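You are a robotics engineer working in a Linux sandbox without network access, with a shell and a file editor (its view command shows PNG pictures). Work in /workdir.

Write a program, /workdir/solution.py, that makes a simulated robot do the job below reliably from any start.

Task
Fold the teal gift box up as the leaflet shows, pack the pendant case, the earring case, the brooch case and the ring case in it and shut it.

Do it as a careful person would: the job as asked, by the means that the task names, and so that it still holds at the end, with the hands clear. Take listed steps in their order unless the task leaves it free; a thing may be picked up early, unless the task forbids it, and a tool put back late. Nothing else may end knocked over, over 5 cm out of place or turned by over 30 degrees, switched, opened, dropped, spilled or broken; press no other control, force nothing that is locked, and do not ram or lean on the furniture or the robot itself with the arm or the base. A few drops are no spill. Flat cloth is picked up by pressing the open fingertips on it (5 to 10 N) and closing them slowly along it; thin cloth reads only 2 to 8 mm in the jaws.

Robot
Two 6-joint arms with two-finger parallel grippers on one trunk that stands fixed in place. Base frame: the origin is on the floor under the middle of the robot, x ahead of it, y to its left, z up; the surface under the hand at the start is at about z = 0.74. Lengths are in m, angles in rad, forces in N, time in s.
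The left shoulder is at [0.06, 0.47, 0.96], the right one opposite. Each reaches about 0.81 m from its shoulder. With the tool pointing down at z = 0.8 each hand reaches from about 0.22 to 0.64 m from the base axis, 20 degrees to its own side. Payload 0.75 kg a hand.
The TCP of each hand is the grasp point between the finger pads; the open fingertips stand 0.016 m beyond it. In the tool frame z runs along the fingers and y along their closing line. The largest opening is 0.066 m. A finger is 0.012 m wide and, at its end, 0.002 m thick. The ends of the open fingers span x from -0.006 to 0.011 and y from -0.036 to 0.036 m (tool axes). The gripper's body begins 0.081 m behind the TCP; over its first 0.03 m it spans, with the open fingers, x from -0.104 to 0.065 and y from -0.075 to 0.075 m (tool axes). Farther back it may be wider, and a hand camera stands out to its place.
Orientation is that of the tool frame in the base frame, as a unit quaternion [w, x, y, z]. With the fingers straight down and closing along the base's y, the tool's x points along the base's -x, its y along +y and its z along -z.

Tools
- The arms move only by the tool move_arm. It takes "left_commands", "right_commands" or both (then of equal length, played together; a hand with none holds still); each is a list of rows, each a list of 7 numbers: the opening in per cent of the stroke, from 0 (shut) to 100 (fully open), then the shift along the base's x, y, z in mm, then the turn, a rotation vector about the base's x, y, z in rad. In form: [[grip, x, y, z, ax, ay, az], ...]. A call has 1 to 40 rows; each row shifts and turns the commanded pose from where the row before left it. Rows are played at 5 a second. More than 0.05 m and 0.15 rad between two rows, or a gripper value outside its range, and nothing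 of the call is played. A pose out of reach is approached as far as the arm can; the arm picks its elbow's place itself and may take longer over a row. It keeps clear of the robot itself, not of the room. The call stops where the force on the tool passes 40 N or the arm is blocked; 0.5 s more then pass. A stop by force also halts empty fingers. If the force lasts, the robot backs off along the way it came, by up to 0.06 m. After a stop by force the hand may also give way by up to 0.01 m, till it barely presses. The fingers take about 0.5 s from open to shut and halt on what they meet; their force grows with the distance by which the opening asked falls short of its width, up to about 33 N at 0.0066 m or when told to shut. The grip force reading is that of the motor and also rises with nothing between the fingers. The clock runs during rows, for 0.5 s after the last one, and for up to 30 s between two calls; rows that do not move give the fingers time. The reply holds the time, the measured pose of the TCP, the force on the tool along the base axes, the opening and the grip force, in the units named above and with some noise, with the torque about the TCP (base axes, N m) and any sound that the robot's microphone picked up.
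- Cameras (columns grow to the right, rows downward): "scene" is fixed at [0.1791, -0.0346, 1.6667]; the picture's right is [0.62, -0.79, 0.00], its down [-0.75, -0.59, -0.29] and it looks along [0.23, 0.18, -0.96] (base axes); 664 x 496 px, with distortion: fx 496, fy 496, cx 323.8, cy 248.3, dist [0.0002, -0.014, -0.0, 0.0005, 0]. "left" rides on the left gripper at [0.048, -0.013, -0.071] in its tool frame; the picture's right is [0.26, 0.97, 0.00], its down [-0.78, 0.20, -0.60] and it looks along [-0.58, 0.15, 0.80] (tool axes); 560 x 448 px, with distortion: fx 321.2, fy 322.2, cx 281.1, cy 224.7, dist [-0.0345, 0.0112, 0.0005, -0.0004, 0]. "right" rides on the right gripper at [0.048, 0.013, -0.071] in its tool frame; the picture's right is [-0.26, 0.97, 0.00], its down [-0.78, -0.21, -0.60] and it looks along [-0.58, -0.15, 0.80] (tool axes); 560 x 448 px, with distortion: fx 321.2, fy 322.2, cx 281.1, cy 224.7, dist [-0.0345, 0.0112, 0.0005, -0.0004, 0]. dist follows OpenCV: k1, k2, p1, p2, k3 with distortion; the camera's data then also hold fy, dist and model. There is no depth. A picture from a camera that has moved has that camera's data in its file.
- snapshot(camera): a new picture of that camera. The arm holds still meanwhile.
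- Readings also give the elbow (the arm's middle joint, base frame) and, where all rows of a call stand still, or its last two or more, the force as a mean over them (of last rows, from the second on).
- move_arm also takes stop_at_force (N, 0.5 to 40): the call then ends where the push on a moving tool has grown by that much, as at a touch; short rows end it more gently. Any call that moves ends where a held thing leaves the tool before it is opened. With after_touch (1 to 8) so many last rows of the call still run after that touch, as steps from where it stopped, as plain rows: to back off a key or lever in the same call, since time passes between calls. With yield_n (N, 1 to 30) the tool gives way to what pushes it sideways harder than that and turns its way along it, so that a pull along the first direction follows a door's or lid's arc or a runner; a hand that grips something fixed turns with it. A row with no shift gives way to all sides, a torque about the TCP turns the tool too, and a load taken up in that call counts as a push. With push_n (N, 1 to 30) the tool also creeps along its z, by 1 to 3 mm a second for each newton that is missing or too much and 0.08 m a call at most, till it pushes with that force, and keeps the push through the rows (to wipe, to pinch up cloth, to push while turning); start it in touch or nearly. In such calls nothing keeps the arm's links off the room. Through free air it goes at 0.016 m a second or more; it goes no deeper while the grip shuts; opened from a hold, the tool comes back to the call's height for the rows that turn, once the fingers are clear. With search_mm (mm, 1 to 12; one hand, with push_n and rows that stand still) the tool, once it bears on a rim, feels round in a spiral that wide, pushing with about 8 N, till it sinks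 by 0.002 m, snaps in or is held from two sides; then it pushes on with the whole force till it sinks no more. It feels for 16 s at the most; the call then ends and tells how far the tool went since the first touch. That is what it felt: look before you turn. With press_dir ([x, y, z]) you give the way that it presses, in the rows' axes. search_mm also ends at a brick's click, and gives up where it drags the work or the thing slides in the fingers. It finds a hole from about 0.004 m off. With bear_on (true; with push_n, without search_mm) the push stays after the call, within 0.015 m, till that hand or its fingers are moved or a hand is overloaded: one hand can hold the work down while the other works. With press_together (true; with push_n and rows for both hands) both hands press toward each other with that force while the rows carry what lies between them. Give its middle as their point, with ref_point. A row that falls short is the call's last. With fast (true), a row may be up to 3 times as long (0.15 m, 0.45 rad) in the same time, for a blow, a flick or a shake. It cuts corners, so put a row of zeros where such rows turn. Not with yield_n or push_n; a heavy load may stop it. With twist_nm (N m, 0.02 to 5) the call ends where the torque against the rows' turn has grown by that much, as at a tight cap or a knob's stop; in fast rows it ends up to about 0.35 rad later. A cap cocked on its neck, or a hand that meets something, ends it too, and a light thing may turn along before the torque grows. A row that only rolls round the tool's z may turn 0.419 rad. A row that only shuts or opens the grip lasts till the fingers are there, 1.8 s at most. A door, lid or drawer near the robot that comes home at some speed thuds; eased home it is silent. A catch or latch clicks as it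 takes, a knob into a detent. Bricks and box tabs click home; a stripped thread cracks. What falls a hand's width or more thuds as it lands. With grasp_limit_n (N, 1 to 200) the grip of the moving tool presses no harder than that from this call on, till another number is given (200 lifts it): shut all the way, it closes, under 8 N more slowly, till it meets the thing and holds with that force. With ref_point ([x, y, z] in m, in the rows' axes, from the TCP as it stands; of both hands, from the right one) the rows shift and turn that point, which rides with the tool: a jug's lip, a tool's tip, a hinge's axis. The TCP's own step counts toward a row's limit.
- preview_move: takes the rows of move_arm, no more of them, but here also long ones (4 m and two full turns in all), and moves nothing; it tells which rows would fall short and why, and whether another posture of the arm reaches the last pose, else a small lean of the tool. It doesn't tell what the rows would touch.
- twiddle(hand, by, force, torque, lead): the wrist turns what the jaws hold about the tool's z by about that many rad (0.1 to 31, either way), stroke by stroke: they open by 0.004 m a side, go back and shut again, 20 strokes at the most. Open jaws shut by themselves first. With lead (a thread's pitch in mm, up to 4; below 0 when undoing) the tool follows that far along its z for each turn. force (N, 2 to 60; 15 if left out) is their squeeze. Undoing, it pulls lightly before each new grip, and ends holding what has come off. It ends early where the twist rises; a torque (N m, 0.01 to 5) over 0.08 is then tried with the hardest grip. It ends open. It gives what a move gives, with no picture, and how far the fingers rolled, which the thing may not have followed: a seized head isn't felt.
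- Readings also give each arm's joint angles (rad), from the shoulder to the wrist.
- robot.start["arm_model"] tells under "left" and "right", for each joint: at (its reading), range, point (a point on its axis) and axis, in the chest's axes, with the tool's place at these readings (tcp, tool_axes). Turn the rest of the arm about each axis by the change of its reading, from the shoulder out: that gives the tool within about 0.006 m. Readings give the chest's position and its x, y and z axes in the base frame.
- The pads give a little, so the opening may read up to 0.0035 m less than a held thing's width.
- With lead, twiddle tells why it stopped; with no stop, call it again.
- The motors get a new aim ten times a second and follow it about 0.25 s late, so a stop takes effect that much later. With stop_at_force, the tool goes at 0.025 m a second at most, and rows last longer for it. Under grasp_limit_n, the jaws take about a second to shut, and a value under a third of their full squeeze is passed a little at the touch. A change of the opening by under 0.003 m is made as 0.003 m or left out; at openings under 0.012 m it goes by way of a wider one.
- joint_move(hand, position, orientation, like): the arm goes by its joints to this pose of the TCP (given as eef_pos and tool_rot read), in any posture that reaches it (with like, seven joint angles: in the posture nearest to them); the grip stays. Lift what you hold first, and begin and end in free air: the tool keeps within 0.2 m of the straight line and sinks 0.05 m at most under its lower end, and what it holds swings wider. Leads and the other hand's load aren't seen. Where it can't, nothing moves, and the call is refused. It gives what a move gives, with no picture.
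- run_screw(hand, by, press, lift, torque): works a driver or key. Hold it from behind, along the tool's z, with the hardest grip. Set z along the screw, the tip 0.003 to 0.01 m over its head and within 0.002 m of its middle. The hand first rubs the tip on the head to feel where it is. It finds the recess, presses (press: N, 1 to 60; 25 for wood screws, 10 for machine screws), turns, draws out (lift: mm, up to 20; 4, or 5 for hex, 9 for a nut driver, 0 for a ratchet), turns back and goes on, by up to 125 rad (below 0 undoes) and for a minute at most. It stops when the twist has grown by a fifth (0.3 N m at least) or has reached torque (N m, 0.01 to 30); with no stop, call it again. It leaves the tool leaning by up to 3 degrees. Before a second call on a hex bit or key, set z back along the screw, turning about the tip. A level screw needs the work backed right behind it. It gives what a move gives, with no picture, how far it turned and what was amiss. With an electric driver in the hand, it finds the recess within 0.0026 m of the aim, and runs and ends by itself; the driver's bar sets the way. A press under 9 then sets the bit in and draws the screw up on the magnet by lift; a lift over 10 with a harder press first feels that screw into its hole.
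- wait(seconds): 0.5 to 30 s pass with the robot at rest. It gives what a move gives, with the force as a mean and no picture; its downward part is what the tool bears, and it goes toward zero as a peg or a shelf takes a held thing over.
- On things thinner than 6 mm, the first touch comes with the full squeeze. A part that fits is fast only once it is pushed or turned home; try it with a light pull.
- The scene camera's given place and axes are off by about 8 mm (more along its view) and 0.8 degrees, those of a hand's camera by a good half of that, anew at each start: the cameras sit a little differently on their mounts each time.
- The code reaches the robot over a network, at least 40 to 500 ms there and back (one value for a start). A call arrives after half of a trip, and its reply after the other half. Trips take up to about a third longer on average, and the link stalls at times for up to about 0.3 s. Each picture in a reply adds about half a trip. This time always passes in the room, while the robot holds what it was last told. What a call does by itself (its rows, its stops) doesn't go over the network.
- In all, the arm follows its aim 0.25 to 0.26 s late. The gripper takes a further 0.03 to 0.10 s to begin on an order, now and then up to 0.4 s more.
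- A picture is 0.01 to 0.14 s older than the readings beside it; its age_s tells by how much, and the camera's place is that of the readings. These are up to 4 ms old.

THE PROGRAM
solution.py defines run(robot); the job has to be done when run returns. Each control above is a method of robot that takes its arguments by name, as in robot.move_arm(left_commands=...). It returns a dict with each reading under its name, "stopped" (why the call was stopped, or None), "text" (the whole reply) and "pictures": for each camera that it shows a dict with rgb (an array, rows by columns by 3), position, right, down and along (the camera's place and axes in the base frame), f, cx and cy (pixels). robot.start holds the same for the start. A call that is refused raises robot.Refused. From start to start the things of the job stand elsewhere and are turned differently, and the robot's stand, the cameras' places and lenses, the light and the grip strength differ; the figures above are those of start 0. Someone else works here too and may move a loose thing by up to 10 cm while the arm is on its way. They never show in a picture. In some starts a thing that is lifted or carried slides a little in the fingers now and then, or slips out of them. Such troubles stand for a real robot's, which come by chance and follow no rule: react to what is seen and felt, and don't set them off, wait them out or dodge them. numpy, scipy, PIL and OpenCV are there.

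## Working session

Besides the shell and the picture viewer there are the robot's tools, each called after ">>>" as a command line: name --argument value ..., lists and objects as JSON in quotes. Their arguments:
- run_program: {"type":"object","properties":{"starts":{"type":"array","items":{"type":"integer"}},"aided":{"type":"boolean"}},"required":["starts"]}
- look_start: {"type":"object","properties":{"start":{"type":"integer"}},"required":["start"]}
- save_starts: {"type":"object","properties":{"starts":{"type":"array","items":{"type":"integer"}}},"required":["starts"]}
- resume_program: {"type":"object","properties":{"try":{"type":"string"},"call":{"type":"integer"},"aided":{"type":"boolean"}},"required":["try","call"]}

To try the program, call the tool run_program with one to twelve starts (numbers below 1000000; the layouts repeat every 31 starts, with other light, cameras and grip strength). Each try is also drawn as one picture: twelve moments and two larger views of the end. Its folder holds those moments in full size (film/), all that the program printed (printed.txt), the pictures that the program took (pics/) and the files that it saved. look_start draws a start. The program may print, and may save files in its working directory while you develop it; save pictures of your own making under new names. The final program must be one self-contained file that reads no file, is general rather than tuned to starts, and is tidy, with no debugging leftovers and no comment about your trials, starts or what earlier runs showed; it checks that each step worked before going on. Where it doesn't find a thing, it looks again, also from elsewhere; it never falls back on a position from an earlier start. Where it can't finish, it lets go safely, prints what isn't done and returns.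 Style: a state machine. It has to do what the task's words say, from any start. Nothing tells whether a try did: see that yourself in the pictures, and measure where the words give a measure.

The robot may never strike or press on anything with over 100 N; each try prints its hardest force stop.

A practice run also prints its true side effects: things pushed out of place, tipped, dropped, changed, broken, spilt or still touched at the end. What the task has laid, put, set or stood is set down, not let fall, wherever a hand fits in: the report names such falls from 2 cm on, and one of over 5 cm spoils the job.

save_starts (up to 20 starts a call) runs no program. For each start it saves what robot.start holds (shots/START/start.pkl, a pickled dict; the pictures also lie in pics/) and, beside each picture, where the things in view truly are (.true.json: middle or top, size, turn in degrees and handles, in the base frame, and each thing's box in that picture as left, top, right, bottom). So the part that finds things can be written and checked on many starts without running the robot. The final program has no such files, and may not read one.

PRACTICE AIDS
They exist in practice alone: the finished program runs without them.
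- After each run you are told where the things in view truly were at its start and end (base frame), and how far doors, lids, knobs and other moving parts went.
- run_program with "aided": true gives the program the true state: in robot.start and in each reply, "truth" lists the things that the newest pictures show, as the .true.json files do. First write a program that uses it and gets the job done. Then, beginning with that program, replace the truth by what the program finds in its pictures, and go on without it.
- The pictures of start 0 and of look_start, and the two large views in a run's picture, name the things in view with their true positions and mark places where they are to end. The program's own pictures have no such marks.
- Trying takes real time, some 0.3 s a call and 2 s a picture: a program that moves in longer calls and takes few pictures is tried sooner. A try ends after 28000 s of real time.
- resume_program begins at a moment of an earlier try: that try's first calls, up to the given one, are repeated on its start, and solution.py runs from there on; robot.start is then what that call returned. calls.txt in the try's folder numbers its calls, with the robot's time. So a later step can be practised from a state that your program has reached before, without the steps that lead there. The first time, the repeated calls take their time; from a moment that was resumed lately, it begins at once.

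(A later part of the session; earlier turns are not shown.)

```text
truly, parts that move: teal gift box front wall turns from 90 (shut) to 0 (open) degrees: -0 at the start, -2 to 90.8 on the way, 51.4 at the end; teal gift box wall top turns from 90 (shut) to 0 (open) degrees: -0 at the start, -0.1 to 59.1 on the way, 28.5 at the end; teal gift box inner wall turns from 90 (shut) to 0 (open) degrees: 0 at the start, -1.3 to 122.9 on the way, 70 at the end; teal gift box right front ear turns from 90 (shut) to 0 (open) degrees: -0 at the start, -12.6 to 145.6 on the way, 83.8 at the end; teal gift box right side turns from 90 (shut) to 0 (open) degrees: 0 at the start, 0 to 140.3 on the way, 80.2 at the end; teal gift box left front ear turns from 90 (shut) to 0 (open) degrees: -0 at the start, -7.5 to 149.5 on the way, 85.8 at the end; teal gift box left side turns from 90 (shut) to 0 (open) degrees: 0 at the start, 0 to 139.9 on the way, 80.6 at the end; teal gift box back wall turns from 90 (shut) to 0 (open) degrees: -0 at the start, -2.2 to 0.7 on the way, 0.5 at the end
Setback: the right hand cannot reach [0.304 0.023 0.769].
Setback: the left arm was stopped on its way: out of reach.
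Setback: the box is not to be seen.
Setback: the box is not to be seen.
Setback: the box is not to be seen.
Setback: the box is not to be seen.
Setback: the box is not to be seen.
Setback: the box is not to be seen.
Setback: the box is not to be seen.
Setback: the box is not to be seen.
Setback: the box is not to be seen.
Setback: the box is not to be seen.
Setback: the box is not to be seen.
Setback: the box is not to be seen.
Setback: the box is not to be seen.
Setback: the box is not to be seen.
Setback: the box is not to be seen.
Setback: the box is not to be seen.
Setback: the box is not to be seen.
Setback: the box is not to be seen.
Setback: the box is not to be seen.
Setback: the box is not to be seen.
Not done: folding the box, packing the pendant case, packing the earring case, packing the brooch case, packing the ring case, seeing the lid shut (the box is not to be seen).
```

```bash
cd /workdir; cmp solution.py final_D.py && echo final; ls runs/092_start231/film runs/092_start222/film; wc -l runs/092_start231/calls.txt; grep -n -i -E "joint_move" runs/092_start231/calls.txt | tail -8 | cut -c1-200; ls runs/092_start231/pics/*.png | wc -l
```

```text
final
runs/092_start222/film:
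00_0s.png
01_89s.png
02_175s.png
03_268s.png
04_489s.png
05_738s.png
06_922s.png
07_1211s.png
08_1422s.png
09_1476s.png
10_1594s.png
11_1759s.png

runs/092_start231/film:
00_0s.png
01_104s.png
02_446s.png
03_779s.png
04_1081s.png
05_1343s.png
06_1537s.png
07_1663s.png
08_1850s.png
09_1977s.png
10_2113s.png
11_2177s.png
700 runs/092_start231/calls.txt
680:680 2109.9 s joint_move
681:681 2110.9 s joint_move
682:682 2111.9 s joint_move
683:683 2112.9 s joint_move
697:697 2173.5 s joint_move
698:698 2174.6 s joint_move
699:699 2175.6 s joint_move
700:700 2176.6 s joint_move
185
```

View /workdir/runs/092_start231/film.png

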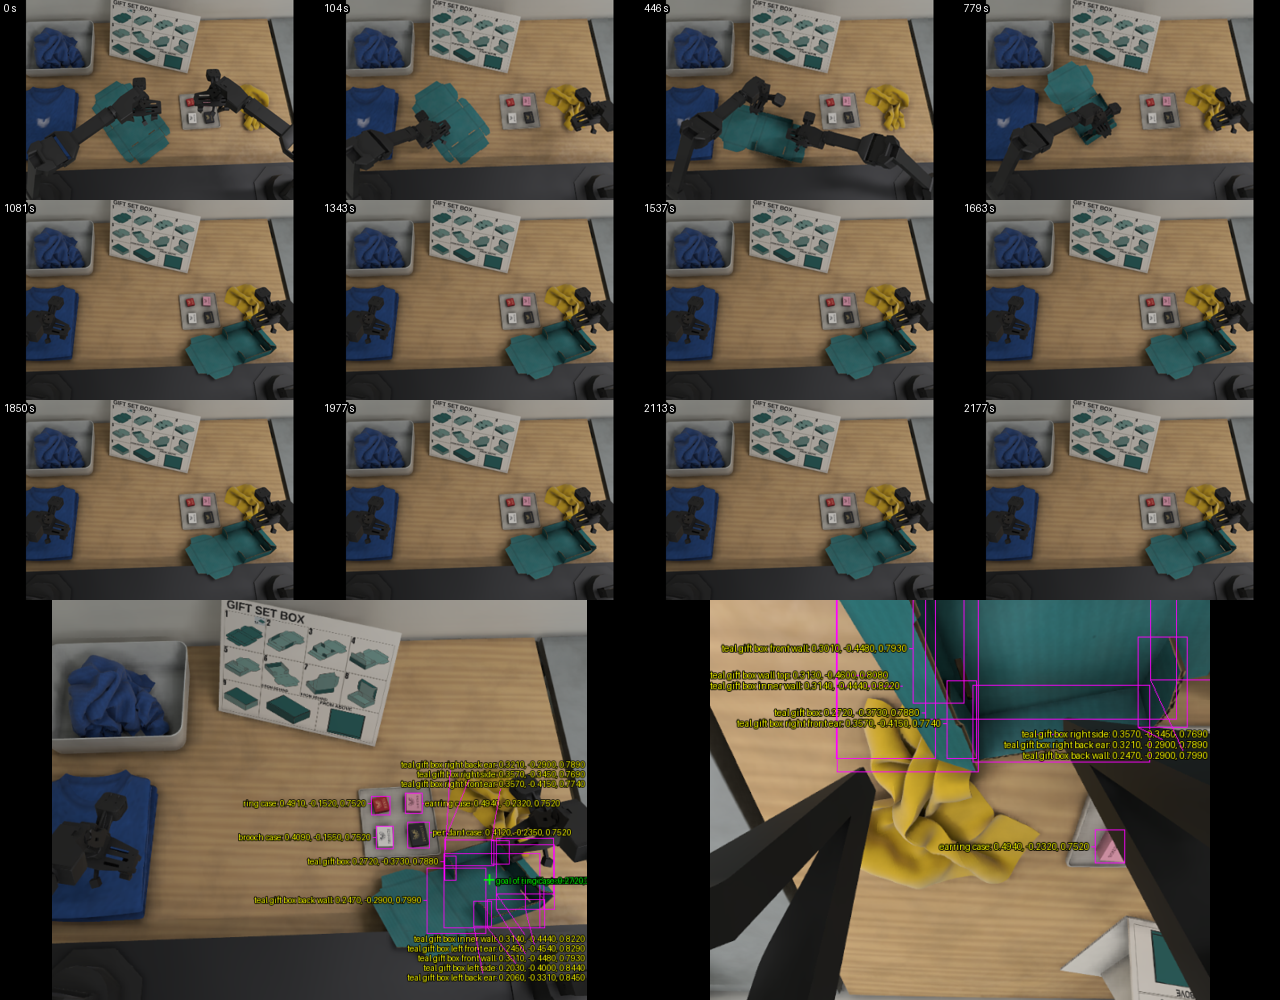

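```bash
cd /workdir; python - <<'E'
import cv2,glob,numpy as np
ims=[]
for s in [215]+list(range(222,231)):
    im=cv2.imread(sorted(glob.glob(f'runs/092_start{s}/film/*.png'))[-1]); im=cv2.resize(im,(400,300))
    cv2.putText(im,str(s),(5,22),0,0.8,(0,0,255),2); ims.append(im)
ims+=[np.zeros_like(ims[0])]*2
cv2.imwrite('m.png',np.vstack([np.hstack(ims[i:i+4]) for i in (0,4,8)]))
E
cmp solution.py final_D.py && echo final; grep -n -E "open\(|pickle|truth|imwrite|imread" solution.py | head
```

```text
final
```

View /workdir/m.png

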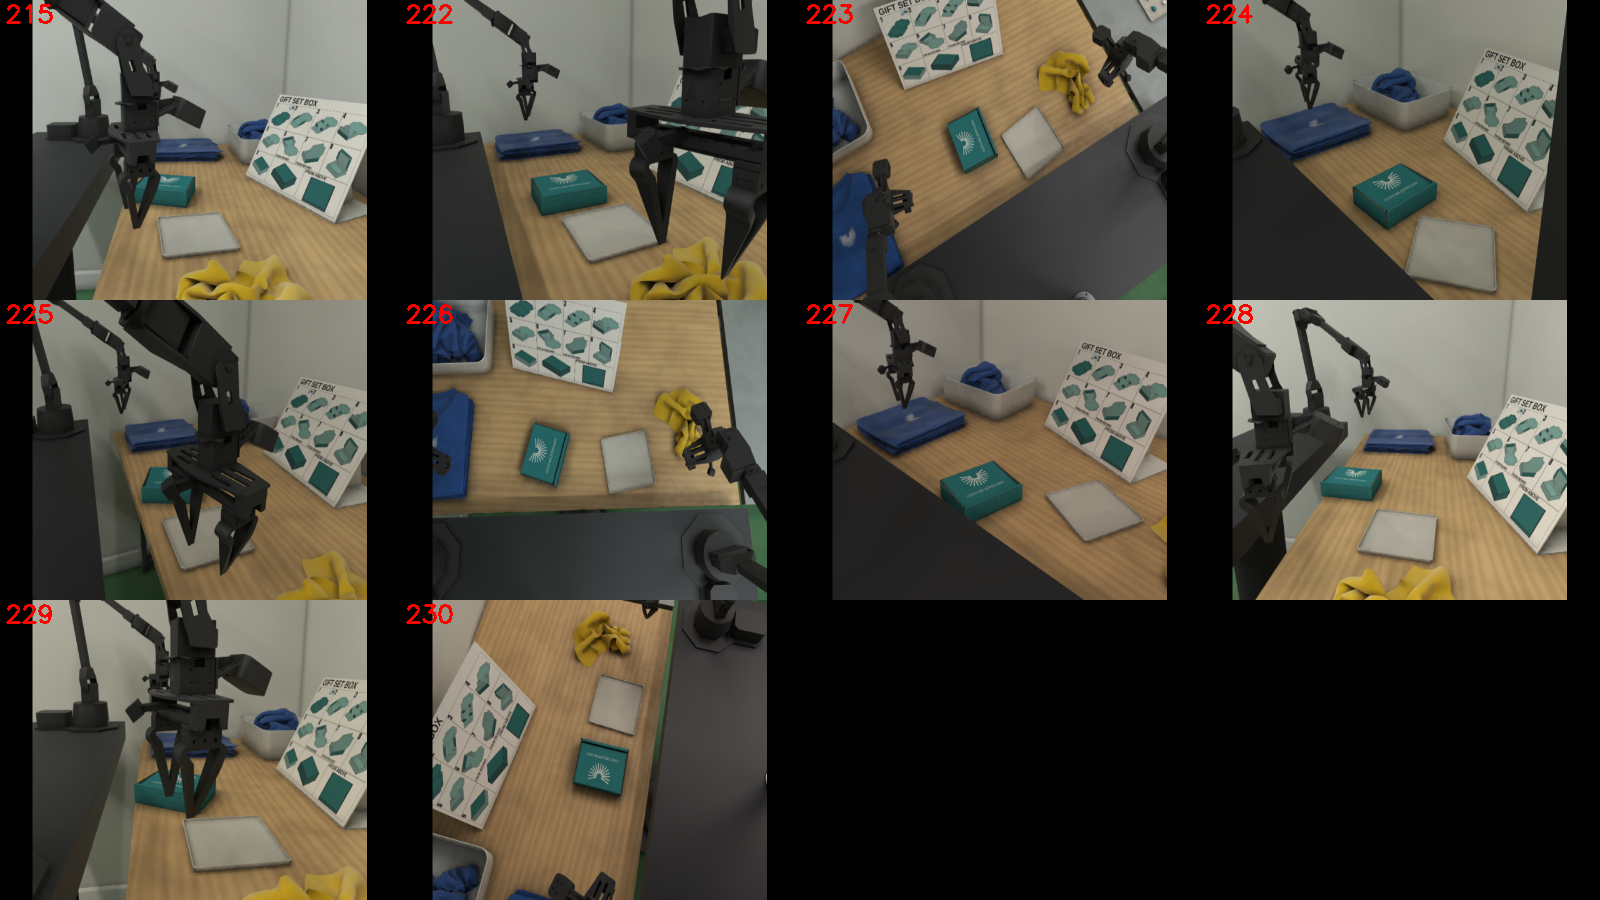

